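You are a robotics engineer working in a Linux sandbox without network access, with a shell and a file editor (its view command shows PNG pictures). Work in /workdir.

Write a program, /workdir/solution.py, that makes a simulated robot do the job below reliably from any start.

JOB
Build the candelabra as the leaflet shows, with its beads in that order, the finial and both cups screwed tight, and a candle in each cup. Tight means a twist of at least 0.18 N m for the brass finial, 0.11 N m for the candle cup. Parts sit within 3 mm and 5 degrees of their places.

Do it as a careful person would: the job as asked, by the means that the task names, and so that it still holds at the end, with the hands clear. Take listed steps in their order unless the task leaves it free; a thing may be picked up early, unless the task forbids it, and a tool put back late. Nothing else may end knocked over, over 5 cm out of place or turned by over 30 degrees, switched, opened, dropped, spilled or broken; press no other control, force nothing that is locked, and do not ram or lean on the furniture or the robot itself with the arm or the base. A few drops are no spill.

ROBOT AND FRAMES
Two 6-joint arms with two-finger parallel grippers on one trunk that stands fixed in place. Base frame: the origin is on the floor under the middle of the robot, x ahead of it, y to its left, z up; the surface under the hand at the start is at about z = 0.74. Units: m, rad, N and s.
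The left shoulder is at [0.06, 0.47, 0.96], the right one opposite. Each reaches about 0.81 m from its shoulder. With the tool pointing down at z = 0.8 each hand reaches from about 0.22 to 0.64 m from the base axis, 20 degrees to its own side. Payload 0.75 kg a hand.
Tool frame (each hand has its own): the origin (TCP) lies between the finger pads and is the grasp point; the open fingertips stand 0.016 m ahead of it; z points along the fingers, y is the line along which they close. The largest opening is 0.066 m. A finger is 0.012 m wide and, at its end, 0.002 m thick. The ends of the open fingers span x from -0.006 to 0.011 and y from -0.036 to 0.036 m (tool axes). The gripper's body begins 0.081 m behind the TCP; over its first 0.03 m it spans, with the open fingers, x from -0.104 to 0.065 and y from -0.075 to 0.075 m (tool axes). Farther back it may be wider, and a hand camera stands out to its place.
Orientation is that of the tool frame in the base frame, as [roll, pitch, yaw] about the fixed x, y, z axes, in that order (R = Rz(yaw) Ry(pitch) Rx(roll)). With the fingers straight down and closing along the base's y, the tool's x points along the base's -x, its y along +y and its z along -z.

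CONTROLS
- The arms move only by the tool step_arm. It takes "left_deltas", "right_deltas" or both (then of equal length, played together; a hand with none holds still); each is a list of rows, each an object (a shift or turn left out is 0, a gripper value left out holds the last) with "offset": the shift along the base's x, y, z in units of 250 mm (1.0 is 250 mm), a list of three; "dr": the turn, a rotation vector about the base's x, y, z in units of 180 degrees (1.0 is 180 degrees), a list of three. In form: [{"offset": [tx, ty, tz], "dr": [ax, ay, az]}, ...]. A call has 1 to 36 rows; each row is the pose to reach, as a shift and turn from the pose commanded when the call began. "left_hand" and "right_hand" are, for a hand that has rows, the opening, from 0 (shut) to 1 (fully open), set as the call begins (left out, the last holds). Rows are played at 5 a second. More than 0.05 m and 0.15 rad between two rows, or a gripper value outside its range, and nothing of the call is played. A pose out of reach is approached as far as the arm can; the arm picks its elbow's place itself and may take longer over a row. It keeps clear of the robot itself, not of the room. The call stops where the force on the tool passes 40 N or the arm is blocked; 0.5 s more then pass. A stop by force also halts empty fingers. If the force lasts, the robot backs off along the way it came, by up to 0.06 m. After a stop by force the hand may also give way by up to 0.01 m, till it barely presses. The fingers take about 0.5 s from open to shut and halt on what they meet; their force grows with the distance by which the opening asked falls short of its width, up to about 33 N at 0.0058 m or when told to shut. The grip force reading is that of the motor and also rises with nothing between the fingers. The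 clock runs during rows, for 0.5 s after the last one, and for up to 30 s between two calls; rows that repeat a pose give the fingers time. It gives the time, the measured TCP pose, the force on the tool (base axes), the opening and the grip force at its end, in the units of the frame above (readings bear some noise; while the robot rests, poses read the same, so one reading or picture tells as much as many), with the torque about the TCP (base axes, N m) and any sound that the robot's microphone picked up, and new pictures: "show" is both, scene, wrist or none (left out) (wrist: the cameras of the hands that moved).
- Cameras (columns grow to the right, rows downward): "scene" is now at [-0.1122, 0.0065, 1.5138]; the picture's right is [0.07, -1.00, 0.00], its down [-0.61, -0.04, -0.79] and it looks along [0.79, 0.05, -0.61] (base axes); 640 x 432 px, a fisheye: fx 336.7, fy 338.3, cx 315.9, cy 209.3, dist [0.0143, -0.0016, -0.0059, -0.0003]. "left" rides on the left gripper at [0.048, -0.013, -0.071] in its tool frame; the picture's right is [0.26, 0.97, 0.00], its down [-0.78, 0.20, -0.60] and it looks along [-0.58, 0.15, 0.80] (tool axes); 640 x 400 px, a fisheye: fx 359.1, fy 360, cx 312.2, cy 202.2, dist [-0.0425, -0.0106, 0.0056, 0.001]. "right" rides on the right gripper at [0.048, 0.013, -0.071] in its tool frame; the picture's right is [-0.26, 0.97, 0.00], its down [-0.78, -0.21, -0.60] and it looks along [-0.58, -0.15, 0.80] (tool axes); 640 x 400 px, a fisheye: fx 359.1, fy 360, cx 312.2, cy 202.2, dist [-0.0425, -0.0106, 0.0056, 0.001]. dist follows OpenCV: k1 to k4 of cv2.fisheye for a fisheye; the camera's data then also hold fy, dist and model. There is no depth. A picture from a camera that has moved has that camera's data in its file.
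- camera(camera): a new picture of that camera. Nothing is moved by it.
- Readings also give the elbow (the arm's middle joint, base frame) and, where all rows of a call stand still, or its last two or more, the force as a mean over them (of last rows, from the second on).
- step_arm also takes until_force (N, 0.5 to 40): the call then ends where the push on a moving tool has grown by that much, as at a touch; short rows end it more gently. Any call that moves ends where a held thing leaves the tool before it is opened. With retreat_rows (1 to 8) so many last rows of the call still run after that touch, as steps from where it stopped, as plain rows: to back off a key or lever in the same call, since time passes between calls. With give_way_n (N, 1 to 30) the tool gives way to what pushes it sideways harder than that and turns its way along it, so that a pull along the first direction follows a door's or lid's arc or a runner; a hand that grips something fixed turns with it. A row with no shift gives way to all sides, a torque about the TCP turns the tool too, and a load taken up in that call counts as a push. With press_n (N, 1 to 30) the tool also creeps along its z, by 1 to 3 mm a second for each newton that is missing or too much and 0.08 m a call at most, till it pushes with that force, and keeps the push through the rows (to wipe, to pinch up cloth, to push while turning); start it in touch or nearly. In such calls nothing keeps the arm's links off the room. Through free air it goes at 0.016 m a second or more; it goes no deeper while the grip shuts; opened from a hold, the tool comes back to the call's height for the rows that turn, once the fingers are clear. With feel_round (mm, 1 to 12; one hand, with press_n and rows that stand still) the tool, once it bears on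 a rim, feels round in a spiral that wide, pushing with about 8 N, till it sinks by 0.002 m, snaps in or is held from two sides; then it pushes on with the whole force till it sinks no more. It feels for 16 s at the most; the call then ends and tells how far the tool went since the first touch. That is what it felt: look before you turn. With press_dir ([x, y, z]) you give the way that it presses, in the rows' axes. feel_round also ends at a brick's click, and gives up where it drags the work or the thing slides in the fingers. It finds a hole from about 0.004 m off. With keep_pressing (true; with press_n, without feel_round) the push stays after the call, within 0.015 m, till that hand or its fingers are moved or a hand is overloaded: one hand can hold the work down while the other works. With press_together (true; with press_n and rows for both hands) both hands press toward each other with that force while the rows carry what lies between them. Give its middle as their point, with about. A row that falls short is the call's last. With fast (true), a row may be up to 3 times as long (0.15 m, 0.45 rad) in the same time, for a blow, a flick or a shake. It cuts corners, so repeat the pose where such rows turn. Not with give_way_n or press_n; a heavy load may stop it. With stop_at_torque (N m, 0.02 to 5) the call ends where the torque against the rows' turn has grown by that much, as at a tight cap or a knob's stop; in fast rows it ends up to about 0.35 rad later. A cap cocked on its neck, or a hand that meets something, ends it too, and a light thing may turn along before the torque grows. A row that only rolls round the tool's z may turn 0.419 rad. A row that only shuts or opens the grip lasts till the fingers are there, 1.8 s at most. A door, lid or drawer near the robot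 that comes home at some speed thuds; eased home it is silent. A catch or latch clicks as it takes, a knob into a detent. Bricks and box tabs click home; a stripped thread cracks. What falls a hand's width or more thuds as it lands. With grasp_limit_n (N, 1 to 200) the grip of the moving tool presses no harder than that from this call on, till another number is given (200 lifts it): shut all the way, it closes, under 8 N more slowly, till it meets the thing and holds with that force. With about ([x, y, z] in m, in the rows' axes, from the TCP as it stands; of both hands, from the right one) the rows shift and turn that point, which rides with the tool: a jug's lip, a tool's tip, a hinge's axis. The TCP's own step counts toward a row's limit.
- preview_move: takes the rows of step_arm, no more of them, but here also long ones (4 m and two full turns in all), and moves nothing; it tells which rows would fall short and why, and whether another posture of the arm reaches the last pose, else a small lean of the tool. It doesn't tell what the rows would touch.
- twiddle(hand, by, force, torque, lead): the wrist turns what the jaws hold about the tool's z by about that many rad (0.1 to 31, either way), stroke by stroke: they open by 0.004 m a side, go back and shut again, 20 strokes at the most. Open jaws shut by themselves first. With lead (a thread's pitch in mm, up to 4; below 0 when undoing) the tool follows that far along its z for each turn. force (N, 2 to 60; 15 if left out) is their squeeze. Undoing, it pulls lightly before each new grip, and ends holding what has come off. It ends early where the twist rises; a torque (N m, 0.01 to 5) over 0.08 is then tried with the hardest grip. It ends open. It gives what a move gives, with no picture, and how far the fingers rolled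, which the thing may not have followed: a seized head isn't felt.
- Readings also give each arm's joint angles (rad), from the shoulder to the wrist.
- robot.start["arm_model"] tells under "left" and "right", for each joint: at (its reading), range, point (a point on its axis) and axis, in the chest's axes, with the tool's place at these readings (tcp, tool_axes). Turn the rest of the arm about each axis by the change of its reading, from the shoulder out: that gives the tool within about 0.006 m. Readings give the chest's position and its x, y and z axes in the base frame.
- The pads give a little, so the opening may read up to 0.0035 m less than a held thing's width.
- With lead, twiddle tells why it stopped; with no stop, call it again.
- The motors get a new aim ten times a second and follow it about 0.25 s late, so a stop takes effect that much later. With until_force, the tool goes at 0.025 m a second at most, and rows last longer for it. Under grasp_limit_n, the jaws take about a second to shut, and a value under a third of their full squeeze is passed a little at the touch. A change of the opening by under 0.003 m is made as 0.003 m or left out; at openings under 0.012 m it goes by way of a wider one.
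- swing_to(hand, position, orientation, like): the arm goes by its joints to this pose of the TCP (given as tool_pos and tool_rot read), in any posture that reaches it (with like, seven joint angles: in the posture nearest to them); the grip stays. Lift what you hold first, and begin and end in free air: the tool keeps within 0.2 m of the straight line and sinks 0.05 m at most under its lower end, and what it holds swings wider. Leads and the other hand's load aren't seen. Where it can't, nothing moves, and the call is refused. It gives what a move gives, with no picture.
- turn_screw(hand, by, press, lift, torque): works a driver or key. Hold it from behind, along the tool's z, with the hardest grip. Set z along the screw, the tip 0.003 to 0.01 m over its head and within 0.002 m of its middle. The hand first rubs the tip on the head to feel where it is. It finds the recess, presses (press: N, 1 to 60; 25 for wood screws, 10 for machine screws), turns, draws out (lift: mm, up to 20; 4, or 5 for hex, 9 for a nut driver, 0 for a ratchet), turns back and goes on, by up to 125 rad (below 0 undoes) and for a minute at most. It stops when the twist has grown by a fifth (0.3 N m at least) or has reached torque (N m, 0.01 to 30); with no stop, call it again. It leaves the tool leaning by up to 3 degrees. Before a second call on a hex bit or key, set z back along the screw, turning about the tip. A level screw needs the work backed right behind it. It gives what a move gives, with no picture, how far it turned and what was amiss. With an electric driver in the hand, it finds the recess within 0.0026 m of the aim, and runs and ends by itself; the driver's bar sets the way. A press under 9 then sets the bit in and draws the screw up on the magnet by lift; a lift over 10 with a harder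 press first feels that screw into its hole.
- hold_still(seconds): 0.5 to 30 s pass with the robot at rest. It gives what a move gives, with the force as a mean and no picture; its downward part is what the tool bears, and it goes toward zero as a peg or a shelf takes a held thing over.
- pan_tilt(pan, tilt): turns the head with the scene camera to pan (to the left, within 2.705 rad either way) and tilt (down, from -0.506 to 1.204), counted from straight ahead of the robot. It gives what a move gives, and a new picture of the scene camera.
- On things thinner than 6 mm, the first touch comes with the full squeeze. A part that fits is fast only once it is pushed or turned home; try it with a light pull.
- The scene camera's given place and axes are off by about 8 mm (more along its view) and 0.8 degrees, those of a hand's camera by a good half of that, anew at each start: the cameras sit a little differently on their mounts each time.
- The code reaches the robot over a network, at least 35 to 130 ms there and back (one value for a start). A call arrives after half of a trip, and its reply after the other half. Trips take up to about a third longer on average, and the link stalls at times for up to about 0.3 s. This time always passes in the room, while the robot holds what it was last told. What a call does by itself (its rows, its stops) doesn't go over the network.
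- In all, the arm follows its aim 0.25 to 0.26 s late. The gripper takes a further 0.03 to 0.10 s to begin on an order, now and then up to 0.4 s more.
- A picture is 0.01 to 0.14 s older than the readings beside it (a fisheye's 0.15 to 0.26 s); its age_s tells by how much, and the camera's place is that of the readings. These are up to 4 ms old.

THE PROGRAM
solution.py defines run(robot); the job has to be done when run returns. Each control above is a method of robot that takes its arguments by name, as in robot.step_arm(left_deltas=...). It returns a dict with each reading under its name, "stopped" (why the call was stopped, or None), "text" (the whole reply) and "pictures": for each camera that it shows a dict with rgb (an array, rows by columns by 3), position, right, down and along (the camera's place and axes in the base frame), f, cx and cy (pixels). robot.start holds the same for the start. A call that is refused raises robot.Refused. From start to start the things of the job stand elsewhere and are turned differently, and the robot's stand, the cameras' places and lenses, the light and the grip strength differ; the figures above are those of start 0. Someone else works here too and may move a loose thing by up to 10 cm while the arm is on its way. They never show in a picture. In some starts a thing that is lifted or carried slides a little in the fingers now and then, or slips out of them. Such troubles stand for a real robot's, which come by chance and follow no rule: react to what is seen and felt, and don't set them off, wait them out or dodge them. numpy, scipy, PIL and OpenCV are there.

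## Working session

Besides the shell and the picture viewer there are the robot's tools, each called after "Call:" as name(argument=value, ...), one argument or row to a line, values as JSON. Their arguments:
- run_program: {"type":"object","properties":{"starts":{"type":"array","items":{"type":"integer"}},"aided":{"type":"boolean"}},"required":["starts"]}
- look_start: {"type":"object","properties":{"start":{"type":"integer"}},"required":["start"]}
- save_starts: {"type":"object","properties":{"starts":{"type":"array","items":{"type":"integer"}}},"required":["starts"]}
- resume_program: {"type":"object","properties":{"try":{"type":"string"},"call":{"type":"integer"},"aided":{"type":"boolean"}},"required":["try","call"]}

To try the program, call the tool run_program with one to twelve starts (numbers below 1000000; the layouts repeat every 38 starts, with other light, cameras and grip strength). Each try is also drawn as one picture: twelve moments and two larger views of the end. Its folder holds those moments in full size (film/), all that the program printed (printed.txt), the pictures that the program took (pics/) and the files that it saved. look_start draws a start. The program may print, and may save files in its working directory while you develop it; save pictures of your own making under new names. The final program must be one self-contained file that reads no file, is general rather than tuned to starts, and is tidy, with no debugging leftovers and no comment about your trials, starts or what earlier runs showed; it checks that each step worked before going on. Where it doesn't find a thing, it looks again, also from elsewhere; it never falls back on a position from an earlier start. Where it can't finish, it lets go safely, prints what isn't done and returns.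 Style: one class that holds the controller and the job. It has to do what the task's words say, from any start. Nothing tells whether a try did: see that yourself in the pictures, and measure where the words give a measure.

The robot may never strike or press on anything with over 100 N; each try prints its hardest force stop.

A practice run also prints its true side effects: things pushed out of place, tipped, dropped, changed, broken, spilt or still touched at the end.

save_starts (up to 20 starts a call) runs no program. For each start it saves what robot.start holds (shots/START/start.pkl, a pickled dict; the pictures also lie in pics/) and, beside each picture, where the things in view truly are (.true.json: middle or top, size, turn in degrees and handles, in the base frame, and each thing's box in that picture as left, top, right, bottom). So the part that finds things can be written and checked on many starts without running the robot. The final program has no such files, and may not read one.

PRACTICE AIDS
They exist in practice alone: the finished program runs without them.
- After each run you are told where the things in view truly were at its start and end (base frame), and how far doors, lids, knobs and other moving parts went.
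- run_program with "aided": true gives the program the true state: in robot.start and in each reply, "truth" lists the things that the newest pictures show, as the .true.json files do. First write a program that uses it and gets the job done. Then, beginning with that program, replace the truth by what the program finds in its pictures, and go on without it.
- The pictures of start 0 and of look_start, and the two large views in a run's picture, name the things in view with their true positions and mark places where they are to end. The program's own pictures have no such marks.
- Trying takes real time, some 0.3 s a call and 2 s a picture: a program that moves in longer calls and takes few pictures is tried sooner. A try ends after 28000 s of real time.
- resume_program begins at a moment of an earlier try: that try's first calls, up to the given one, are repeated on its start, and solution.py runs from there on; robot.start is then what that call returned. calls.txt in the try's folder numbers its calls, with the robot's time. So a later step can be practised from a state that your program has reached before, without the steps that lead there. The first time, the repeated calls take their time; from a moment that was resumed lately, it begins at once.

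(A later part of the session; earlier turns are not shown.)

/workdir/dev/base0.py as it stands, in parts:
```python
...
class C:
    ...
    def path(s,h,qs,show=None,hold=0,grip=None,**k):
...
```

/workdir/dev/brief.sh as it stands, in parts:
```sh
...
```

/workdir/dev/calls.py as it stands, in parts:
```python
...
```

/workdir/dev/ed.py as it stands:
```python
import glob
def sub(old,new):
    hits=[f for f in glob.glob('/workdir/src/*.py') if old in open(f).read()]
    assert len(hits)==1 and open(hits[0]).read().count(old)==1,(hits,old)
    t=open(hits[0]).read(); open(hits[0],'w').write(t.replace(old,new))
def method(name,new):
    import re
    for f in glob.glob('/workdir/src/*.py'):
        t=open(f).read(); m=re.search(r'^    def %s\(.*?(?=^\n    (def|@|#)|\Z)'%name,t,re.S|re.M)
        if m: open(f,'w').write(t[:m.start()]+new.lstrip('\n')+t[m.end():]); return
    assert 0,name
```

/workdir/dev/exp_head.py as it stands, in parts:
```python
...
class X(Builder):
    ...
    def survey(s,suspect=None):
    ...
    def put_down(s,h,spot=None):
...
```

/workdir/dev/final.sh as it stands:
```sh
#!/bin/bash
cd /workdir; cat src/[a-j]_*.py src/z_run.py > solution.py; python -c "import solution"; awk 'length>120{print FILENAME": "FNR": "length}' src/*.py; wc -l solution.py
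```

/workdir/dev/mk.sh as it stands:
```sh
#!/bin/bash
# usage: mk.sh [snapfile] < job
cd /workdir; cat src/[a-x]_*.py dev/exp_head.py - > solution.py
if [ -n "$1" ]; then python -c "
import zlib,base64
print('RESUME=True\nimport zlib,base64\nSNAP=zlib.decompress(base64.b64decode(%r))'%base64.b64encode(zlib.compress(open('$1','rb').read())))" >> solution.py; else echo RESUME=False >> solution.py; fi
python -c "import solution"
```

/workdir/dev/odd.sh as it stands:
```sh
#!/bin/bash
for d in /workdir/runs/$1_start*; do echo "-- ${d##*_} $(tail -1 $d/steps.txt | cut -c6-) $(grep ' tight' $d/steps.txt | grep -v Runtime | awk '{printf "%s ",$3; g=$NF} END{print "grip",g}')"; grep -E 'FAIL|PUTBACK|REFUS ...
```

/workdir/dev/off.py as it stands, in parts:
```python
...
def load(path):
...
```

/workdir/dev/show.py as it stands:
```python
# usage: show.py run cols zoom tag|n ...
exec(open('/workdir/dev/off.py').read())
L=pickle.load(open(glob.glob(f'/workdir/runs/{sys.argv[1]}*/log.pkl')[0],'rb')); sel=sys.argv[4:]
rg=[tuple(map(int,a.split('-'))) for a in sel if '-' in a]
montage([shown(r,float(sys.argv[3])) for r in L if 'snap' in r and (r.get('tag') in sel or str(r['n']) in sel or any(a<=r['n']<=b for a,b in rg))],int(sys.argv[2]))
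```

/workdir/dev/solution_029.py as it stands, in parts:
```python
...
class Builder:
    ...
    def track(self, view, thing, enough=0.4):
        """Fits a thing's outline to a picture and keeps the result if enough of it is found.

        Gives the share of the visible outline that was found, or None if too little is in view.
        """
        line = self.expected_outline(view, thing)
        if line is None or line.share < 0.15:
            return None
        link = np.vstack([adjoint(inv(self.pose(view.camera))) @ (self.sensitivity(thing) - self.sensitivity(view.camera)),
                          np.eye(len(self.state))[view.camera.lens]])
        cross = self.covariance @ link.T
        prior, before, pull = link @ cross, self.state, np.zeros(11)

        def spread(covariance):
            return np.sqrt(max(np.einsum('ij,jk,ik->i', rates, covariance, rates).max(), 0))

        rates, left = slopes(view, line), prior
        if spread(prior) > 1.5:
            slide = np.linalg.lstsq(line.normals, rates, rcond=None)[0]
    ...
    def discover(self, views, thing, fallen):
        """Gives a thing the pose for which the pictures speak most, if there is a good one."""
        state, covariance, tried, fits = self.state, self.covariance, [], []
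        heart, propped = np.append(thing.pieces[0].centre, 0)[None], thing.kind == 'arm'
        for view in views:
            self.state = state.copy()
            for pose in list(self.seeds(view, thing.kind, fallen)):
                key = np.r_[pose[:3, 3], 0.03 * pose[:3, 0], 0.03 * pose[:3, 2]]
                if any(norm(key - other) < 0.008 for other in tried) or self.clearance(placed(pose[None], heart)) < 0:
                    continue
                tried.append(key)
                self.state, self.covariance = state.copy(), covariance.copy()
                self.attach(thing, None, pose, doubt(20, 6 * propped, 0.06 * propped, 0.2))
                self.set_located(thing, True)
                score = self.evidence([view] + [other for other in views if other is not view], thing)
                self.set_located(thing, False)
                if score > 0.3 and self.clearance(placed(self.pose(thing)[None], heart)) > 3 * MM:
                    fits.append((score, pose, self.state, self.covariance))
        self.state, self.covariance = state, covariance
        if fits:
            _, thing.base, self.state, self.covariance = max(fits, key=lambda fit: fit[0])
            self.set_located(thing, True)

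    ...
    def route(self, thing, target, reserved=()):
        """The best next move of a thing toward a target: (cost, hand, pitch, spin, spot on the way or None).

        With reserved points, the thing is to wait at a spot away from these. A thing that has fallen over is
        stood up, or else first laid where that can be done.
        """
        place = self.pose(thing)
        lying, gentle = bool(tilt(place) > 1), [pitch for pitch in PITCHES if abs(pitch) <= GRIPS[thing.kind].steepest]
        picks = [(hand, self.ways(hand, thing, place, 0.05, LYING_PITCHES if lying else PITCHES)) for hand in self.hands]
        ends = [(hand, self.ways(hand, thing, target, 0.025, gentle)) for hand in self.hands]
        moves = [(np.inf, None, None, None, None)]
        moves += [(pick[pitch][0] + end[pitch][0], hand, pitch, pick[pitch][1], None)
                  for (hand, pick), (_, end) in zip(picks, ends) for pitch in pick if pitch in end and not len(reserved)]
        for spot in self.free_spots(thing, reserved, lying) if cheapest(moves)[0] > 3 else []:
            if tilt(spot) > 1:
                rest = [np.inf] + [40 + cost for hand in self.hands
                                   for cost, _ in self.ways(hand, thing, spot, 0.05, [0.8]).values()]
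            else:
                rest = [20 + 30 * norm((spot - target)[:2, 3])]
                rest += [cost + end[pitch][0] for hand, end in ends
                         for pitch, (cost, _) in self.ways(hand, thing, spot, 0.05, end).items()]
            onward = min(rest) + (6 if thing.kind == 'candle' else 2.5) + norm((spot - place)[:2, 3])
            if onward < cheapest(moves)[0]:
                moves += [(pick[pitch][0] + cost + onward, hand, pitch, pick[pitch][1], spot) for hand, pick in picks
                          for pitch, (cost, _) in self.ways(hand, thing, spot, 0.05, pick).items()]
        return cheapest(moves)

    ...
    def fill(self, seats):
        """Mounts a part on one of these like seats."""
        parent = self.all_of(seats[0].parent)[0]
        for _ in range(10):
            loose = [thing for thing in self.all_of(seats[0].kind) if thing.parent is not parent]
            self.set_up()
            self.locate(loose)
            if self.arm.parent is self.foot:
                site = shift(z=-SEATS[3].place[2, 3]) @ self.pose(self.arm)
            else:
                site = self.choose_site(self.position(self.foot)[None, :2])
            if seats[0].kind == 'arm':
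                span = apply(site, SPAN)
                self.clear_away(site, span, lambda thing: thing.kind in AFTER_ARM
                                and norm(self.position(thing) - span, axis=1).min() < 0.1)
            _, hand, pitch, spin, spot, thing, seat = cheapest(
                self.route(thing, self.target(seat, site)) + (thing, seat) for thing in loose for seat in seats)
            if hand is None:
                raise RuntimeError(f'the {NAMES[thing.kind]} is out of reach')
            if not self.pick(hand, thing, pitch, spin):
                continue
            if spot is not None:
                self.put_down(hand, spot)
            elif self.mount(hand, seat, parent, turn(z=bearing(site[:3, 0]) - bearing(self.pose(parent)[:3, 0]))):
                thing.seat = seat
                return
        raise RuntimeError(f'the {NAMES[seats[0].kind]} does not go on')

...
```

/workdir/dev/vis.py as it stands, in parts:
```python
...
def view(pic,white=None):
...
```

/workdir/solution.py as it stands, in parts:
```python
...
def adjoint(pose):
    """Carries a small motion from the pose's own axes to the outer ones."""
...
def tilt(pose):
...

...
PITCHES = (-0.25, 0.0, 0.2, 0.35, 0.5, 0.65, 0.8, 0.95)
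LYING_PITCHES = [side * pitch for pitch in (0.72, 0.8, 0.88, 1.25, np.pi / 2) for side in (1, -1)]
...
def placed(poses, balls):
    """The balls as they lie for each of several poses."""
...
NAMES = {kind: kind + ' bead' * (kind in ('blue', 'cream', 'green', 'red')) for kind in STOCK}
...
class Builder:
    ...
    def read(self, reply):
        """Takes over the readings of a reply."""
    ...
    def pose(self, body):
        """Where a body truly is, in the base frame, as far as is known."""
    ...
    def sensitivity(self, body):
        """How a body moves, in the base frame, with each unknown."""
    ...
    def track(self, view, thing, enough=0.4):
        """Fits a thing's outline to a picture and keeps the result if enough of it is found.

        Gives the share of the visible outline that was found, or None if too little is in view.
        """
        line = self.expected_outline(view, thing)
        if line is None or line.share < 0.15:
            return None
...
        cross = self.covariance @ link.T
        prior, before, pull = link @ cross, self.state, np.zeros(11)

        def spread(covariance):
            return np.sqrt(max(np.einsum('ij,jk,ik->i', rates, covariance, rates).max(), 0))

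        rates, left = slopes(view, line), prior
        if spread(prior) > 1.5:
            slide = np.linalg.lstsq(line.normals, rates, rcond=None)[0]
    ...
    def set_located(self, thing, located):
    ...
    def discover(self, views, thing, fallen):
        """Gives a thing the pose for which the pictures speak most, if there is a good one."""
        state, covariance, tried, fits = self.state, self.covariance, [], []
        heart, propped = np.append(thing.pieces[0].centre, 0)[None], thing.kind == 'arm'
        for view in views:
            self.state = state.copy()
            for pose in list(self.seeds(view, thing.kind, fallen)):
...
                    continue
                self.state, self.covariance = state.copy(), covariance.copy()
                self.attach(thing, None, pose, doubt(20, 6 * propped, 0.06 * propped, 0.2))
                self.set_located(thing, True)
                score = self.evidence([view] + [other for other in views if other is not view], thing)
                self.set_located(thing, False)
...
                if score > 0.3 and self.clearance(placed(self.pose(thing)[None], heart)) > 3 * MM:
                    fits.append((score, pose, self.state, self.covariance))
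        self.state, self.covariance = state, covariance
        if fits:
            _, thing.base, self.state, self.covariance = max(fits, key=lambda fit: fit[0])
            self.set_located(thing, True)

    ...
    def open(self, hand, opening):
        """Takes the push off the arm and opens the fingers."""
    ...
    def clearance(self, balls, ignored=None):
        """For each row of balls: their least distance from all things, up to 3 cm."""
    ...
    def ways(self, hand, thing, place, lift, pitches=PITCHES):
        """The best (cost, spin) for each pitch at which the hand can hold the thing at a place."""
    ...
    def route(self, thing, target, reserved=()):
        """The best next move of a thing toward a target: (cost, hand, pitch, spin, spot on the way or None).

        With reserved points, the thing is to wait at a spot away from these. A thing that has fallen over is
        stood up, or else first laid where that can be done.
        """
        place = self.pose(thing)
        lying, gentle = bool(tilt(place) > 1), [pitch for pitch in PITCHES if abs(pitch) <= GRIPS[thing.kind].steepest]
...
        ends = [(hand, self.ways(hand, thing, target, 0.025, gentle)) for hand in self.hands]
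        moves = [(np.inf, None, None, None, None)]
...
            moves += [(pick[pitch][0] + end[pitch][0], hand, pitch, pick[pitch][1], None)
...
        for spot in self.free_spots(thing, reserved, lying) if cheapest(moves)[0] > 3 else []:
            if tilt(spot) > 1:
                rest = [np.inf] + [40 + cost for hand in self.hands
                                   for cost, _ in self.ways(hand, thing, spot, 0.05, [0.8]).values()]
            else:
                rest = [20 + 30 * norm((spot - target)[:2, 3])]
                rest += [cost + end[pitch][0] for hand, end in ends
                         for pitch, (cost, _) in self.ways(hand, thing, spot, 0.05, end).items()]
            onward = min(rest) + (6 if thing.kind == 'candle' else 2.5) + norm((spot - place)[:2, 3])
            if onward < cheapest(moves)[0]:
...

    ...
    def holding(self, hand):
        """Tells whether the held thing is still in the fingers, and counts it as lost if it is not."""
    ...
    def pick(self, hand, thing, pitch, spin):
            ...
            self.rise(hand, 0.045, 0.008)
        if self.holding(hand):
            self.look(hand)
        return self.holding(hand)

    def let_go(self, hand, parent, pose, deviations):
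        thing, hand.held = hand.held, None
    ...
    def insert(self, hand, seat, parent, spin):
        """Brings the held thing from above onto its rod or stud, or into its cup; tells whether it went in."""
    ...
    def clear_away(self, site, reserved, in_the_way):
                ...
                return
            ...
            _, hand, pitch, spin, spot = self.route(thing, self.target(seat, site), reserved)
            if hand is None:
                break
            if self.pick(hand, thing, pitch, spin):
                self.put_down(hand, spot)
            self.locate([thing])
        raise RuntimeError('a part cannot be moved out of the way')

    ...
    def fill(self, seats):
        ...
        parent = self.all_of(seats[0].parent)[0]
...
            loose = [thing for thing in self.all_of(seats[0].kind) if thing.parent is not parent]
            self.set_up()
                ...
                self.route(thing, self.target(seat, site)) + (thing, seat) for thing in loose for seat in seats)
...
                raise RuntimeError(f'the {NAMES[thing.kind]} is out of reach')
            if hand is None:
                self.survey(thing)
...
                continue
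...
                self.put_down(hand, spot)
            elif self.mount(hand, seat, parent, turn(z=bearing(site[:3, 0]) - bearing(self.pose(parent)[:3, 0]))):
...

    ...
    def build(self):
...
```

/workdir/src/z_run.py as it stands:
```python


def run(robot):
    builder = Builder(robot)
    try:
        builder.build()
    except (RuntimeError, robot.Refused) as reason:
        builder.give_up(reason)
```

View /workdir/view/a.png

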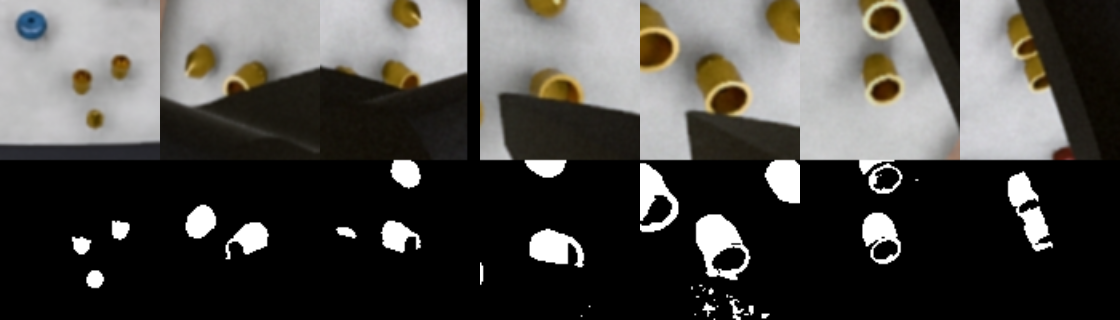

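```bash
cd /workdir; python - <<'E'
import sys; sys.path.insert(0,'dev')
from ed import *
sub('''                key = np.r_[pose[:3, 3], 0.03 * pose[:3, 0], 0.03 * pose[:3, 2]]
                if any(norm(key - other) < 0.008 for other in tried) or self.clearance(placed(pose[None], heart)) < 0:
                    continue
                tried.append(key)
''','''                known = any(norm((pose - other) * (0.03, 0, 0.03, 1)) < 0.008 for other in tried)
                if known or self.clearance(placed(pose[None], heart)) < 0:
                    continue
''')
sub('''                self.set_located(thing, False)
                if score > 0.3''','''                self.set_located(thing, False)
                tried.append(self.pose(thing))
                if score > 0.3''')
sub('''            if self.holding(hand):
                self.put_down(hand)
            return False
''','''            if self.holding(hand):
                self.put_down(hand)
                self.survey(thing)
            return False
''')
sub('''        for _ in range(10):
            loose =''','''        for attempt in range(10):
            loose =''')
sub('''            if hand is None:
                raise RuntimeError(f'the {NAMES[thing.kind]} is out of reach')
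            if not self.pick(hand, thing, pitch, spin):
                continue
            if spot is not None:
''','''            if hand is None and attempt > 1:
                raise RuntimeError(f'the {NAMES[thing.kind]} is out of reach')
            if hand is None:
                self.survey(thing)
            elif not self.pick(hand, thing, pitch, spin):
                continue
            elif spot is not None:
''')
sub('''        link = np.vstack([adjoint(inv(self.pose(view.camera))) @ (self.sensitivity(thing) - self.sensitivity(view.camera)),
                          np.eye(len(self.state))[view.camera.lens]])
''','''        relative = self.sensitivity(thing) - self.sensitivity(view.camera)
        link = np.vstack([adjoint(inv(self.pose(view.camera))) @ relative, np.eye(len(self.state))[view.camera.lens]])
''')
sub('''        picks = [(hand, self.ways(hand, thing, place, 0.05, LYING_PITCHES if lying else PITCHES)) for hand in self.hands]
''','''        pitches = LYING_PITCHES if lying else PITCHES
        picks = [(hand, self.ways(hand, thing, place, 0.05, pitches)) for hand in self.hands]
''')
sub('''        moves += [(pick[pitch][0] + end[pitch][0], hand, pitch, pick[pitch][1], None)
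                  for (hand, pick), (_, end) in zip(picks, ends) for pitch in pick if pitch in end and not len(reserved)]
''','''        if not len(reserved):
            moves += [(pick[pitch][0] + end[pitch][0], hand, pitch, pick[pitch][1], None)
                      for (hand, pick), (_, end) in zip(picks, ends) for pitch in pick if pitch in end]
''')
t=open('dev/exp_head.py').read()
t=t.replace("""/{t.found or 0:.1f}\"""","""/{t.found or 0:.1f}/{180-np.degrees(tilt(s.pose(h))):.1f}d\"""")
open('dev/exp_head.py','w').write(t)
E
dev/final.sh; tail -22 runs/028_start22/solution.py; dev/mk.sh <<'E'
def job(s,robot): s.build()
E
```

```text
1480 solution.py
def run(robot):
    s=X.__new__(X)
    if RESUME: vars(s).update(pickle.loads(SNAP)); s.robot=robot; s.read(robot.start)
    else: s.__init__(robot); robot.start['n']=0; robot.start['tag']=[]; LOG.append(robot.start)
    for t in s.stock: t.seat=t.seat and next(q for q in SEATS if q.kind==t.kind and (q.place==t.seat.place).all())
    try: job(s,robot)
    except Exception: say(s,traceback.format_exc()); print(LINES[-1][-80:])
    finally:
        say(s,f'END real={time.time()-T0:.0f} cpu={time.process_time():.0f}'); open('steps.txt','w').write('\n'.join(LINES)+'\n'); pickle.dump(LOG,open('log.pkl','wb'))
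def job(s,robot):
    todo={'green','red','finial','cup','candle'}; rng=np.random.default_rng(int(abs(robot.start['left_tool_pos'][0])*1e4))
    def pick(self,h,t,p,spin):
        ok=plain(self,h,t,p,spin)
        if ok and t.kind in todo and self.open_seats()[0].kind==t.kind:
            todo.remove(t.kind); G=self.pose(h); C=[shift(*G[:2,3],.80+.04*(t.kind=='candle'))@turn(np.cos(a)*.9,np.sin(a)*.9,0)@frame(G[:3,:3],(0,0,0)) for a in rng.uniform(0,6.3,30)]
            c=self.costs(h,t,np.array(C),.02)
            if np.isfinite(c.min()): self.travel(h,C[c.argmin()])
            self.open(h,.066); self.shut(h); say(self,'DROP FAIL',t.kind,c.min()); return self.holding(h)
        return ok
    plain=X.pick; X.pick=pick
    s.build()
RESUME=False
```

Call:
run_program(
  starts=[35,36,37,31,3,32],
  aided=true,
)

```text
start 35: the program ran to its end; ended at 1708 s after 1465 calls; force stops 0; side effects: none; picture: runs/032_start35/film.png
truly, at the start (base frame, m): candelabra foot middle [0.523, 0.122, 0.818], turned -174.0 degrees; blue clay bead middle [0.392, 0.187, 0.755], turned -85.0 degrees; cream clay bead middle [0.371, 0.275, 0.748], turned -87.0 degrees; green clay bead middle [0.394, 0.04, 0.759], turned -70.0 degrees; candelabra arm middle [0.333, 0.442, 0.75], turned 157.0 degrees; red clay bead middle [0.319, 0.139, 0.752], turned -142.0 degrees; drip dish middle [0.29, 0.055, 0.746], turned -95.0 degrees; beeswax candle middle [0.554, -0.107, 0.795], turned -85.0 degrees; drip dish middle [0.354, -0.225, 0.746], turned -30.0 degrees; beeswax candle middle [0.56, -0.177, 0.795], turned -85.0 degrees; brass finial middle [0.381, -0.054, 0.756], turned 80.0 degrees; candle cup middle [0.315, -0.1, 0.757], turned -122.0 degrees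; candle cup middle [0.469, -0.133, 0.757], turned 165.0 degrees; arm rest middle [0.545, 0.29, 0.747], turned -90.0 degrees; candle block middle [0.557, -0.142, 0.753], turned -85.0 degrees
truly, at the end (base frame, m): candelabra foot middle [0.341, 0.057, 0.818], turned -153.0 degrees; blue clay bead middle [0.341, 0.056, 0.783], turned -110.0 degrees; cream clay bead middle [0.341, 0.057, 0.806], turned -113.0 degrees; green clay bead middle [0.341, 0.057, 0.833], turned -85.0 degrees; candelabra arm middle [0.341, 0.057, 0.862], turned -145.0 degrees; red clay bead middle [0.341, 0.056, 0.872], turned -156.0 degrees; drip dish middle [0.409, 0.105, 0.866], turned -98.0 degrees; beeswax candle middle [0.494, 0.088, 0.789], turned -113.0 degrees; drip dish middle [0.272, 0.008, 0.866], turned -8.0 degrees; beeswax candle middle [0.272, 0.007, 0.928], turned -55.0 degrees; brass finial middle [0.341, 0.057, 0.899], turned 74.0 degrees; candle cup middle [0.41, 0.106, 0.881], turned -140.0 degrees; candle cup middle [0.271, 0.007, 0.881], turned -178.0 degrees
g.kind]} is nowhere to be seen')
RuntimeError: the candle is nowhere to be seen

start 36: the program ran to its end; ended at 1734 s after 1519 calls; force stops 0; side effects: none; picture: runs/032_start36/film.png
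truly, at the start (base frame, m): candelabra foot middle [0.553, 0.138, 0.818], turned 90.0 degrees; blue clay bead middle [0.397, -0.082, 0.755], turned 178.0 degrees; cream clay bead middle [0.394, 0.242, 0.748], turned 49.0 degrees; green clay bead middle [0.281, 0.37, 0.759], turned 144.0 degrees; candelabra arm middle [0.51, 0.368, 0.754], turned -33.0 degrees; red clay bead middle [0.308, 0.14, 0.752], turned 98.0 degrees; drip dish middle [0.35, 0.019, 0.746], turned -19.0 degrees; beeswax candle middle [0.437, -0.224, 0.795], turned -102.0 degrees; drip dish middle [0.306, -0.207, 0.746], turned -14.0 degrees; beeswax candle middle [0.422, -0.292, 0.795], turned -102.0 degrees; brass finial middle [0.282, 0.275, 0.756], turned 168.0 degrees; candle cup middle [0.37, 0.097, 0.757], turned 112.0 degrees; candle cup middle [0.511, -0.036, 0.757], turned 122.0 degrees; arm rest middle [0.471, 0.383, 0.747], turned -121.0 degrees; candle block middle [0.429, -0.258, 0.753], turned -102.0 degrees; leaflet middle [0.735, 0.046, 0.873], turned -91.0 degrees
truly, at the end (base frame, m): candelabra foot middle [0.34, 0.044, 0.818], turned 103.0 degrees; blue clay bead middle [0.34, 0.044, 0.783], turned 135.0 degrees; cream clay bead middle [0.34, 0.044, 0.806], turned 6.0 degrees; green clay bead middle [0.34, 0.045, 0.833], turned 74.0 degrees; candelabra arm middle [0.34, 0.044, 0.862], turned -104.0 degrees; red clay bead middle [0.34, 0.045, 0.872], turned 59.0 degrees; drip dish middle [0.361, 0.127, 0.866], turned 56.0 degrees; beeswax candle middle [0.32, -0.038, 0.928], turned -75.0 degrees; drip dish middle [0.319, -0.039, 0.866], turned -1.0 degrees; beeswax candle middle [0.361, 0.127, 0.928], turned 153.0 degrees; brass finial middle [0.34, 0.044, 0.899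], turned 107.0 degrees; candle cup middle [0.32, -0.038, 0.881], turned 118.0 degrees; candle cup middle [0.361, 0.127, 0.881], turned 127.0 degrees; arm rest middle [0.471, 0.383, 0.747], turned -121.0 degrees; candle block middle [0.431, -0.257, 0.753], turned -101.0 degrees

start 37: the program ran to its end; ended at 1285 s after 1120 calls; force stops 0; side effects: none; picture: runs/032_start37/film.png
truly, at the start (base frame, m): candelabra foot middle [0.465, 0.215, 0.818], turned -2.0 degrees; blue clay bead middle [0.439, 0.339, 0.755], turned -7.0 degrees; cream clay bead middle [0.325, 0.176, 0.748], turned -83.0 degrees; green clay bead middle [0.264, 0.25, 0.759], turned 87.0 degrees; candelabra arm middle [0.407, 0.516, 0.75], turned -50.0 degrees; red clay bead middle [0.332, 0.338, 0.752], turned 171.0 degrees; drip dish middle [0.329, -0.016, 0.746], turned -140.0 degrees; beeswax candle middle [0.428, -0.052, 0.795], turned -81.0 degrees; drip dish middle [0.477, -0.218, 0.746], turned -178.0 degrees; beeswax candle middle [0.439, -0.121, 0.795], turned -81.0 degrees; brass finial middle [0.319, 0.087, 0.756], turned 133.0 degrees; candle cup middle [0.347, 0.27, 0.757], turned 141.0 degrees; candle cup middle [0.424, 0.086, 0.757], turned 61.0 degrees; candle block middle [0.433, -0.086, 0.753], turned -81.0 degrees; arm rest middle [0.545, 0.39, 0.747], turned -90.0 degrees; leaflet middle [0.733, 0.15, 0.873], turned -102.0 degrees
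truly, at the end (base frame, m): candelabra foot middle [0.43, 0.203, 0.818], turned -10.0 degrees; blue clay bead middle [0.429, 0.204, 0.783], turned -33.0 degrees; cream clay bead middle [0.429, 0.203, 0.806], turned -89.0 degrees; green clay bead middle [0.43, 0.203, 0.833], turned 90.0 degrees; candelabra arm middle [0.43, 0.203, 0.862], turned 1.0 degrees; red clay bead middle [0.43, 0.203, 0.872], turned 154.0 degrees; drip dish middle [0.345, 0.203, 0.866], turned 65.0 degrees; beeswax candle middle [0.515, 0.204, 0.928], turned -59.0 degrees; drip dish middle [0.516, 0.204, 0.866], turned -123.0 degrees; beeswax candle middle [0.345, 0.202, 0.928], turned -74.0 degrees; brass finial middle [0.43, 0.203, 0.899], turned 142.0 degrees; candle cup middle [0.345, 0.202, 0.881], turned 89.0 degrees; candle cup middle [0.515, 0.204, 0.881], turned 68.0 degrees; arm rest middle [0.545, 0.39, 0.747], turned -90.0 degrees

start 31: the program ran to its end; ended at 1481 s after 1280 calls; force stops 0; side effects: none; picture: runs/032_start31/film.png
truly, at the start (base frame, m): candelabra foot middle [0.45, 0.144, 0.818], turned -5.0 degrees; blue clay bead middle [0.605, 0.065, 0.755], turned -1.0 degrees; cream clay bead middle [0.385, 0.508, 0.748], turned -133.0 degrees; green clay bead middle [0.378, 0.261, 0.759], turned 63.0 degrees; candelabra arm middle [0.595, 0.244, 0.764], turned 78.0 degrees; red clay bead middle [0.378, 0.411, 0.752], turned -53.0 degrees; drip dish middle [0.693, -0.174, 0.746], turned 151.0 degrees; beeswax candle middle [0.538, -0.013, 0.795], turned -85.0 degrees; drip dish middle [0.482, -0.216, 0.746], turned 47.0 degrees; beeswax candle middle [0.543, -0.083, 0.795], turned -85.0 degrees; brass finial middle [0.451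, 0.404, 0.756], turned -32.0 degrees; candle cup middle [0.421, -0.029, 0.757], turned 151.0 degrees; candle cup middle [0.429, 0.029, 0.757], turned 146.0 degrees; candle block middle [0.54, -0.048, 0.753], turned -85.0 degrees
truly, at the end (base frame, m): candelabra foot middle [0.428, 0.225, 0.818], turned -13.0 degrees; blue clay bead middle [0.428, 0.226, 0.783], turned 2.0 degrees; cream clay bead middle [0.429, 0.225, 0.806], turned -174.0 degrees; green clay bead middle [0.429, 0.226, 0.833], turned 70.0 degrees; candelabra arm middle [0.428, 0.225, 0.862], turned 119.0 degrees; red clay bead middle [0.429, 0.226, 0.872], turned -89.0 degrees; drip dish middle [0.468, 0.151, 0.866], turned 156.0 degrees; beeswax candle middle [0.468, 0.151, 0.928], turned -83.0 degrees; drip dish middle [0.386, 0.3, 0.866], turned 58.0 degrees; beeswax candle middle [0.387, 0.3, 0.928], turned -46.0 degrees; brass finial middle [0.428, 0.225, 0.899], turned -55.0 degrees; candle cup middle [0.387, 0.3, 0.881], turned 124.0 degrees; candle cup middle [0.468, 0.151, 0.881], turned 171.0 degrees

start 3: the program ran to its end; ended at 1339 s after 818 calls; force stops 0; side effects: none; picture: runs/032_start3/film.png
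truly, at the start (base frame, m): candelabra foot middle [0.473, -0.018, 0.818], turned -92.0 degrees; blue clay bead middle [0.387, 0.187, 0.755], turned 137.0 degrees; cream clay bead middle [0.328, 0.094, 0.748], turned -117.0 degrees; green clay bead middle [0.304, 0.194, 0.759], turned -41.0 degrees; candelabra arm middle [0.483, 0.403, 0.75], turned -171.0 degrees; red clay bead middle [0.278, 0.29, 0.752], turned 68.0 degrees; drip dish middle [0.402, -0.194, 0.746], turned -8.0 degrees; beeswax candle middle [0.49, -0.16, 0.795], turned -72.0 degrees; drip dish middle [0.324, -0.285, 0.746], turned 15.0 degrees; beeswax candle middle [0.511, -0.227, 0.795], turned -72.0 degrees; brass finial middle [0.254, 0.036, 0.756], turned -77.0 degrees; candle cup middle [0.329, -0.06, 0.757], turned 152.0 degrees; candle cup middle [0.522, 0.145, 0.757], turned -138.0 degrees; candle block middle [0.501, -0.194, 0.753], turned -72.0 degrees
truly, at the end (base frame, m): candelabra foot middle [0.312, -0.012, 0.818], turned -113.0 degrees; blue clay bead middle [0.313, -0.012, 0.783], turned 108.0 degrees; cream clay bead middle [0.313, -0.012, 0.806], turned -135.0 degrees; green clay bead middle [0.313, -0.013, 0.833], turned -91.0 degrees; candelabra arm middle [0.42, 0.092, 0.755], turned -75.0 degrees; red clay bead middle [0.278, 0.29, 0.752], turned 68.0 degrees; drip dish middle [0.402, -0.194, 0.746], turned -8.0 degrees; beeswax candle middle [0.49, -0.16, 0.795], turned -72.0 degrees; drip dish middle [0.324, -0.285, 0.746], turned 15.0 degrees; beeswax candle middle [0.511, -0.227, 0.795], turned -72.0 degrees; brass finial middle [0.429, 0.121, 0.756], turned -74.0 degrees; candle cup middle [0.395, -0.269, 0.757], turned 124.0 degrees; candle cup middle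 [0.522, 0.145, 0.757], turned -138.0 degrees
he {NAMES[seats[0].kind]} does not go on')
RuntimeError: the arm does not go on

start 32: the program ran to its end; ended at 1675 s after 1397 calls; force stops 0; side effects: none; picture: runs/032_start32/film.png
truly, at the start (base frame, m): candelabra foot middle [0.538, 0.012, 0.818], turned 178.0 degrees; blue clay bead middle [0.319, -0.032, 0.755], turned -173.0 degrees; cream clay bead middle [0.301, 0.427, 0.748], turned 98.0 degrees; green clay bead middle [0.536, 0.199, 0.759], turned 151.0 degrees; candelabra arm middle [0.527, 0.399, 0.75], turned 3.0 degrees; red clay bead middle [0.376, 0.324, 0.752], turned -174.0 degrees; drip dish middle [0.302, 0.176, 0.746], turned 25.0 degrees; beeswax candle middle [0.551, -0.148, 0.795], turned -91.0 degrees; drip dish middle [0.406, 0.162, 0.746], turned -21.0 degrees; beeswax candle middle [0.549, -0.218, 0.795], turned -91.0 degrees; brass finial middle [0.355, 0.387, 0.756], turned 3.0 degrees; candle cup middle [0.42, -0.273, 0.757], turned -95.0 degrees; candle cup middle [0.373, -0.1, 0.757], turned 98.0 degrees; arm rest middle [0.512, 0.311, 0.747], turned -89.0 degrees; candle block middle [0.55, -0.183, 0.753], turned -91.0 degrees
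truly, at the end (base frame, m): candelabra foot middle [0.342, 0.12, 0.818], turned 169.0 degrees; blue clay bead middle [0.343, 0.12, 0.783], turned -166.0 degrees; cream clay bead middle [0.342, 0.12, 0.806], turned 51.0 degrees; green clay bead middle [0.342, 0.12, 0.833], turned 125.0 degrees; candelabra arm middle [0.342, 0.12, 0.862], turned -8.0 degrees; red clay bead middle [0.342, 0.12, 0.872], turned 147.0 degrees; drip dish middle [0.427, 0.108, 0.866], turned 28.0 degrees; beeswax candle middle [0.258, 0.131, 0.928], turned -15.0 degrees; drip dish middle [0.258, 0.13, 0.866], turned -35.0 degrees; beeswax candle middle [0.426, 0.108, 0.928], turned 30.0 degrees; brass finial middle [0.342, 0.12, 0.899], turned -47.0 degrees; candle cup middle [0.258, 0.131, 0.881], turned -102.0 degrees; candle cup middle [0.426, 0.108, 0.881], turned -23.0 degrees
```

```bash
cd /workdir; for s in 35 3; do dev/brief.sh 032_start$s; done; dev/odd.sh 032 5 130 | grep -A5 -E 'start(36|32|31|37)' | grep -v -E 'arm left|arm right' | head -30; grep -h regrip runs/032_start3[26]/steps.txt | sed 's/T(.*//' | cut -c1-200
```

```text
{ 31 107s []} green:l0.0 > red:l0.0 > dish:l0.0 > { 144 slid [521.9 126. 740. ] [335. 60. 740.] 40 [338.9 61.8 740. ] 0.82 T(341,59,740 y-154 t0)} blue:l0.0 OK212
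cream:l0.0 OK283
green:l0.0 OK349
arm:l-0.2 OK408
red:l0.0 OK473
finial:l0.2 > finial:l0.0 T0.15 T0.33 OK666
dish:r0.0 OK724
dish:l0.0 OK778
cup:r0.0 T0.19 OK893
cup:l0.2 > cup:l0.0 T0.2 OK1048
candle:r0.2 OK1123
candle:r0.8 {1355 PUTBACK candle [492. 92.1 740. ]} {1384 candle 45s missing [candle] []} {1384 MOUNTFAIL candle found 0.93 False T(272,7,879 y-55 t0) } {1411 44s missing [candle] []} {1438 42s missing [candle] []} {1465 45s missing [candle] []} 
{ 31 101s []} cup:r0.0 > finial:l0.0 > { 116 slid [480.9 -19.9 740. ] [320. -15. 740.] 90 [317.2 -12.1 740. ] 0.92 T(312,-11,740 y-113 t0)} blue:l0.2 OK210
cream:l0.2 OK278
{ 293 # [ 6 (left hand): the held thing left the tool; ] [move, follow, play]} 294-PICKFAIL:l0.2(gap 0.0 found 0.73 ) { 324 48s [(green, [311, 196, 740], 0)]} { 340 # [ 1 (left hand): the held thing left the tool; ] [photograph, photograph, play]} 341-PICKFAIL:l0.2(gap 0.0 found 0.03 ) { 371 48s [(green, [250, 224, 740], 0)]} green:l0.2 OK443
arm:l0.0 { 460 # [ 14 (left hand): the held thing left the tool; ] [travel, follow, play]} { 461 MOUNTFAIL arm found 0.97 False T(485,404,784 y-171 t0) } { 490 54s missing [finial] [(arm, [422, 91, 748], 2)]} { 535 arm 55s missing [arm] [(finial, [435, 120, 740], 0)]} 535-PICKFAIL:l0.2(gap 65.9 found 0.49 ) { 562 44s [(arm, [421, 89, 750], 3)]} { 594 arm 38s []} 594-PICKFAIL:l0.2(gap 65.9 found 0.04 ) { 626 arm 35s []} 626-PICKFAIL:l0.2(gap 65.9 found 0.11 ) { 658 arm 36s []} 658-PICKFAIL:l0.2(gap 65.9 found 0.14 ) { 690 arm 38s []} 690-PICKFAIL:l0.2(gap 65.9 found 0.22 ) { 722 arm 37s []} 722-PICKFAIL:l0.2(gap 65.9 found 0.24 ) { 754 arm 36s []} 754-PICKFAIL:l0.2(gap 65.9 found 0.28 ) { 786 arm 39s []} 786-PICKFAIL:l0.2(gap 65.9 found 0.09 ) { 818 arm 38s []} 818-PICKFAIL:l0.2(gap 65.9 found 0.27 ) 
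-- start31 END real=1769 cpu=90 0.27 0.22 0.18 grip 32.7
-- start32 END real=1961 cpu=165 0.2 0.19 0.17 0.18 0.2 grip 23.1
 217   # ['stopped in row 6 (left hand): the held thing left the tool; the commanded pose is now the measured one'] ['move', 'foll
 218 PICKFAIL cream left -0.25 [297.2 425.3 740. ] calls 18 gap 0.0 found 0.97 False roll -0.05
 248 SURVEY None 44s missing [] [('cream', [297.0, 426.0, 740.0], 0)]
 354 SURVEY green 47s missing [] [('green', [461.0, 188.0, 740.0], 0)]
 354 PICKFAIL green left 0.0 [532.4 194.9 740. ] calls 32 gap 65.9 found 0.0 False roll 0.01
--
-- start36 END real=2139 cpu=148 0.19 0.21 0.25 0.23 0.19 grip 22.0
 313   # ['heard: thud', 'stopped in row 8 (left hand): the held thing left the tool; the commanded pose is now the measured one']
 314 MOUNTFAIL green found 0.92 False T(280,370,783 y143 t0) 
 344 SURVEY None 80s missing [] [('green', [422.0, 283.0, 740.0], 0), ('cup', [505.0, 16.0, 740.0], 0)]
 976 PUTBACK dish [371.2 -89.5 740. ]
1005 SURVEY dish 39s missing [] []
-- start37 END real=1691 cpu=64 0.23 0.24 0.24 0.24 0.24 grip 33.0
  63 SURVEY foot 52s missing [] [('foot', [487.0, 164.0, 740.0], 0)]
 608   regrip  153.0/3/0.9/1.6d 152.3/10/0.8/0.3d 151.2/3/0.8/0.2d 150.0/9/0.8/0.6d 148.6/6/0.7/0.7d 147.4/10/0.7/1.1d 146.2/6/0.8/1.6d 144.8/5/0.7/1.8d 
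 694   regrip  144.4/5/0.7/0.2d 
 711   regrip  144.4/6/0.8/0.9d 
1055   regrip  128.3/17/0.5/1.8d 127.5/3/0.5/1.8d 126.8/14/0.5/0.3d 125.8/8/0.5/0.6d 124.3/5/0.6/0.4d 
1229   regrip  127.4/6/0.6/1.2d 127.0/3/0.6/1.6d 126.3/4/0.6/2.0d 125.3/7/0.6/0.4d 124.4/3/0.7/0.3d 
 647   regrip  153.2/9/0.6/0.8d 152.2/3/0.9/0.7d 151.5/3/0.8/0.7d 150.0/8/0.9/0.5d 148.5/4/0.9/0.5d 146.8/6/0.9/0.5d 145.7/5/0.8/1.0d 144.9/6/0.9/1.1d 
 721   regrip  144.8/7/0.9/0.5d 
 738   regrip  144.9/6/0.9/1.4d 
1172   regrip  127.8/5/0.7/1.2d 127.0/5/0.7/1.3d 126.0/4/0.7/1.4d 125.1/11/0.7/0.7d 124.0/14/0.6/1.3d 
1340   regrip  127.9/7/0.8/0.9d 127.2/6/0.8/1.4d 126.6/11/0.7/0.2d 125.7/4/0.7/0.4d 124.5/4/0.7/0.8d 
```

```bash
cd /workdir; export OMP_NUM_THREADS=1; grep -A13 '1123 == candle' runs/032_start35/steps.txt | cut -c1-170; python dev/calls.py 032_start35 1138 1180 candle cup | cut -c1-230; python dev/show.py 032_start35 3 0.8 1138-1176
```

```text
1123 == candle t=1298 real=1618 cpu=77
1136 pick candle right 0.8 [ 551.6 -104.1  746.3] calls 13 gap 19.8 found 1.0 [2.1 0.1 6.1] [-45.4   1.5] roll -1.56
1171   in [0.6 1.2 0.6] of 21.0 calls 25 F 7.7 found 0.97 None None [ 1.6 -0.1  6.6] [-45.5   1.4]
1191   in [0.9 1.8 0.1] of 21.0 calls 11 F 7.2 found 0.96 None None [ 1.3 -0.1  6.8] [-45.8   1.2]
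1222   in [1.1 0.2 0.3] of 21.0 calls 15 F 6.8 found 0.96 None None [ 1.2 -0.2  6.9] [-46.1   1.1]
1242   in [1.1 1.7 1. ] of 21.0 calls 11 F 7.7 found 0.94 None None [ 1.1 -0.2  7. ] [-46.2   1. ]
1269   in [1.5 0.4 1.3] of 21.0 calls 12 F 6.8 found 0.93 None None [ 1.  -0.3  7.1] [-46.4   0.9]
1284   in [1.3 0.2 0.5] of 21.0 calls 8 F 6.9 found 0.95 None None [ 0.9 -0.3  7.2] [-46.5   0.8]
1306   in [1.3 0.7 0.9] of 21.0 calls 16 F 6.6 found 0.97 None None [ 0.9 -0.3  7.2] [-46.6   0.7]
1338   in [0.6 0.8 1.4] of 21.0 calls 15 F 6.9 found 0.98 None None [ 0.8 -0.3  7.3] [-46.7   0.7]
1355 PUTBACK candle [492.   92.1 740. ]
1384 SURVEY candle 45s missing ['candle'] []
1384 MOUNTFAIL candle found 0.93 False T(272,7,879 y-55 t0) 
1411 SURVEY None 44s missing ['candle'] []
1138 photograph/send [ 414.9  107.5 1000.5] 0.04 [ 8 12  1] 0.01 g19.8/33  [([408, 114, 984], -123.0, 1), ([271, 8, 928], -56.0, 0), ([410, 105, 881], -141.0, 0), ([271, 8, 881], -179.0, 0)]
1139 move/send [411.5 102.2 981.2] 0.03 [ 8 12  2] 0.0 g19.8/33  
1140 guide/send [412.1 102.7 982. ] 0.03 [2 4 0] -0.01 g19.8/33  
1141 guide/send [413.3 102.5 980.5] 0.03 [6 9 1] -0.01 g19.8/33  
1142 guide/send [412.9 101.7 975.9] 0.03 [6 9 2] 0.04 g19.8/33  
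1143 guide/send [412.9 101.6 975.9] 0.03 [2 4 0] 0.03 g19.8/33  
1144 guide/send [413.3 102.3 977. ] 0.03 [4 7 1] 0.02 g19.8/33  
1145 guide/send [412.7 101.3 970.1] 0.03 [ 6 10  1] -0.04 g19.8/33  
1146 photograph/send [412.8 101.2 970.2] 0.03 [4 8 0] -0.03 g19.8/33  [([406, 109, 954], -123.0, 0), ([271, 8, 928], -56.0, 0), ([410, 105, 881], -141.0, 0), ([271, 8, 881], -179.0, 0)]
1147 guide/send [412.9 101.1 969.6] 0.03 [ 5 10  1] 0.0 g19.8/33  
1148 guide/send [413.1 101.4 969.1] 0.03 [4 7 0] 0.01 g19.8/33  
1149 guide/send [412.7 100.8 965.6] 0.03 [4 9 1] 0.01 g19.8/33  
1150 guide/send [412.8 100.8 965.7] 0.03 [-1  1 -2] 0.0 g19.8/33  
1151 guide/send [412.8 100.8 965.9] 0.03 [-1 -2 -3] 0.01 g19.8/33  
1152 guide/send [412.8 101.2 967. ] 0.03 [-3 -5 -3] 0.03 g19.8/33  
1153 guide/send [412.8 101.3 967.3] 0.03 [ 0  1 -1] -0.02 g19.8/33  
1154 guide/send [413.2 101.7 968.1] 0.03 [4 6 1] -0.01 g19.8/33  
1155 guide/send [412.7 100.8 963.4] 0.03 [4 7 2] -0.01 g19.8/33  
1156 guide/send [412.4 101.  963.4] 0.03 [3 6 0] -0.04 g19.8/33  
1157 guide/send [412.2 101.4 963.1] 0.03 [4 6 5] 0.01 g19.8/33  
1158 guide/send [412.3 101.6 963.1] 0.03 [5 7 4] 0.02 g19.8/33  
1159 guide/send [412.2 101.4 963.1] 0.03 [7 9 6] 0.0 g19.8/33  
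1160 guide/send [412.1 101.3 963.1] 0.03 [6 9 4] -0.03 g19.8/33  
1161 guide/send [412.  101.2 963.1] 0.03 [ 7 10  5] 0.02 g19.8/33  
1162 guide/send [411.7 100.4 963.2] 0.03 [ 8 11  5] -0.03 g19.8/33  
1163 guide/send [411.6 100.3 963.3] 0.03 [3 7 2] 0.01 g19.8/33  
1164 guide/send [411.6 100.2 963.3] 0.03 [4 7 2] 0.04 g19.8/33  
1165 guide/send [411.5 100.2 963.3] 0.03 [1 1 0] -0.01 g19.8/34  
1166 guide/send [411.5 100.2 963.4] 0.03 [-4 -4 -1] 0.02 g19.8/33  
1167 guide/send [411.5 100.1 963.3] 0.03 [2 4 2] -0.01 g19.8/33  
1168 guide/send [411.6 100.2 963.3] 0.03 [2 3 3] 0.02 g19.8/34  
1169 guide/send [411.7 100.3 963.4] 0.03 [0 0 1] 0.01 g19.8/33  
1170 guide/send [411.9 100.6 963.3] 0.03 [2 4 3] -0.01 g19.8/33  
1171 guide/send [412.1 101.3 963.1] 0.03 [4 6 8] 0.02 g19.8/33  
1172 move/send [413.  101.3 981.7] 0.05 [ 0 -1 -5] 0.04 g19.8/33  
1173 photograph/send [412.9 101.3 982.3] 0.05 [ 0  0 -4] 0.01 g19.8/33  [([406, 109, 966], -123.0, 1), ([271, 8, 928], -56.0, 0), ([410, 105, 881], -141.0, 0), ([271, 8, 881], -179.0, 0)]
1174 move/send [412.  102.7 982.7] 0.03 [ -6 -10  -3] -0.01 g19.8/33  
1175 guide/send [413.5 102.2 980.2] 0.03 [-3 -4  1] 0.0 g19.8/33  
1176 guide/send [414.1 103.2 980.5] 0.03 [1 2 3] 0.02 g19.8/33  
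1177 guide/send [413.8 102.4 975.2] 0.03 [1 2 2] -0.02 g19.8/33  
1178 guide/send [413.8 102.1 973.1] 0.03 [2 2 2] 0.0 g19.8/33  
1179 guide/send [413.1 101.4 969.7] 0.03 [2 4 2] -0.03 g19.8/33  
1180 photograph/send [413.6 101.2 969.6] 0.03 [2 3 2] 0.02 g19.8/33  [([407, 109, 953], -122.0, 1), ([271, 8, 928], -56.0, 0), ([410, 105, 881], -141.0, 0), ([271, 8, 881], -179.0, 0)]
```

View /workdir/view/a.png

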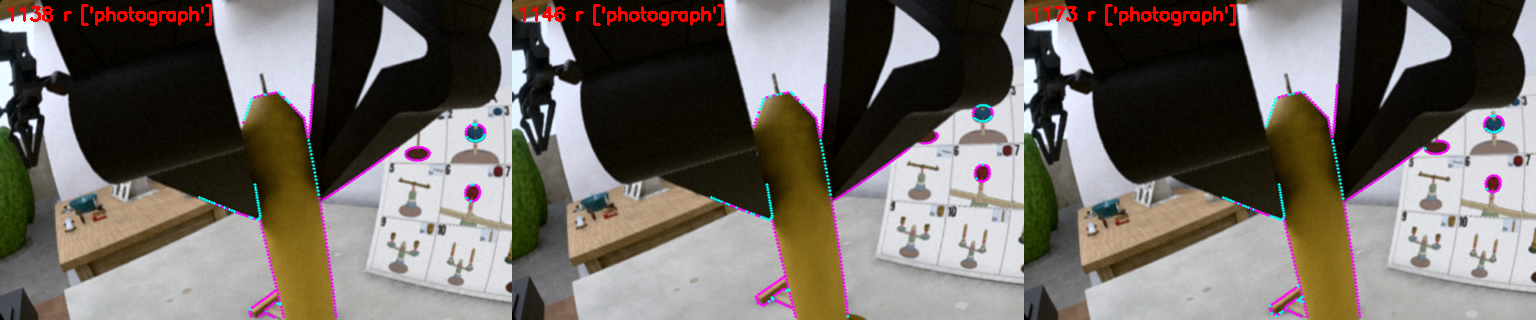

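```bash
cd /workdir; export OMP_NUM_THREADS=1; python - <<'E'
import glob,re,collections
R=collections.defaultdict(list)
for f in glob.glob('runs/02[4-8]*/steps.txt')+glob.glob('runs/03*/steps.txt'):
    k=None
    for l in open(f):
        w=l.split()
        if len(w)>4 and w[1]=='pick': k=(w[2],float(w[4])); n=0
        elif len(w)>1 and w[1]=='in' and k: n+=1
        elif len(w)>1 and w[1] in('mounted','MOUNTFAIL') and k and n: R[k].append(n); k=None
for kind in dict.fromkeys(k for k,_ in sorted(R)): print(kind,*[f"{p}:{''.join(map(str,sorted(v)))}" for (k,p),v in sorted(R.items()) if k==kind])
E
grep -B10 '976 PUTBACK' runs/032_start36/steps.txt | cut -c1-150; python - <<'E'
import pickle
L=pickle.load(open('/workdir/runs/032_start3/log.pkl','rb'))
last=None
for r in L:
    t=[(t['name'][-6:],t['centre'],t['yaw'],t['tilt']) for t in r.get('truth',[]) if t['name'] in('candelabra arm','brass finial')]
    if r['pictures'] and r['n']>440 and len(t)==2 and t!=last: print(r['n'],t); last=t
print([r['n'] for r in L if r['pictures'] and 'look' in r['tag'] and r['n']>440])
E
python dev/show.py 032_start3 3 0.75 459 492 494 564 596 628
```

```text
arm -0.25:1111111 0.0:11111111111 0.2:111 0.35:1111111 0.5:11111
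blue -0.25:111112 0.0:111111111 0.2:111111112 0.35:111122 0.5:1111
candle 0.0:11118 0.2:11111111 0.35:1111111 0.5:111111 0.65:1111111 0.8:111118
cream -0.25:11111 0.0:11111111111111111111 0.2:1111 0.35:1111 0.5:1
cup 0.0:1111111111111111111111111111111111111112
dish -0.25:14 0.0:1111111111111112458 0.2:1111 0.35:11111111 0.5:11111112
finial 0.0:1111111111111111111111123
green 0.0:1111111111111111111111 0.2:1111111 0.35:11111
red -0.25:115 0.0:11111111111111111111111 0.2:1 0.35:111 0.5:111
 750 == dish t=874 real=1041 cpu=88
 766 pick dish right 0.0 [ 489.  -120.1  740. ] calls 16 gap 54.6 found 1.0 [3.5 0.  8.3] [0.7 0.1] roll -0.09
 790   in [ 0.4  0.8 -1.3] of 15.0 calls 13 F 8.7 found 1.0 None None [3.5 0.  8.3] [0.8 0.1]
 817   in [ 0.3  0.9 -0.5] of 15.0 calls 16 F 7.2 found 1.0 0.94 None [3.6 0.  8.3] [-2.2  0.2]
 842   in [ 0.1  0.5 -0.8] of 15.0 calls 10 F 8.1 found 1.0 0.94 None [3.6 0.  8.3] [-2.6  0.2]
 860   in [ 1.2  1.5 -0.7] of 15.0 calls 11 F 7.5 found 1.0 0.93 None [3.6 0.  8.3] [-2.8  0.2]
 885   in [ 0.1 -0.7 -1.1] of 15.0 calls 10 F 6.1 found 1.0 0.92 None [3.6 0.  8.3] [-3.1  0.2]
 905   in [ 0.9  1.2 -0.6] of 15.0 calls 11 F 10.6 found 0.99 0.94 None [3.6 0.  8.3] [-3.3  0.2]
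 927   in [ 1.3  0.8 -0.9] of 15.0 calls 14 F 9.9 found 0.98 None None [3.6 0.  8.3] [-3.5  0.2]
 960   in [ 0.6  0.8 -0.8] of 15.0 calls 18 F 8.1 found 0.98 0.94 None [3.6 0.  8.3] [-3.6  0.2]
 976 PUTBACK dish [371.2 -89.5 740. ]
443 [('ra arm', [0.483, 0.403, 0.75], -171.0, 0), ('finial', [0.424, 0.12, 0.756], -71.0, 0)]
459 [('ra arm', [0.485, 0.404, 0.795], -171.0, 0), ('finial', [0.424, 0.12, 0.756], -71.0, 0)]
464 [('ra arm', [0.42, 0.093, 0.749], -75.0, 133), ('finial', [0.429, 0.121, 0.756], -74.0, 0)]
509 [('ra arm', [0.42, 0.092, 0.755], -75.0, 90), ('finial', [0.429, 0.121, 0.756], -74.0, 0)]
[443, 445, 447, 459, 492, 494, 564, 596, 628, 660, 692, 724, 756, 788]
```

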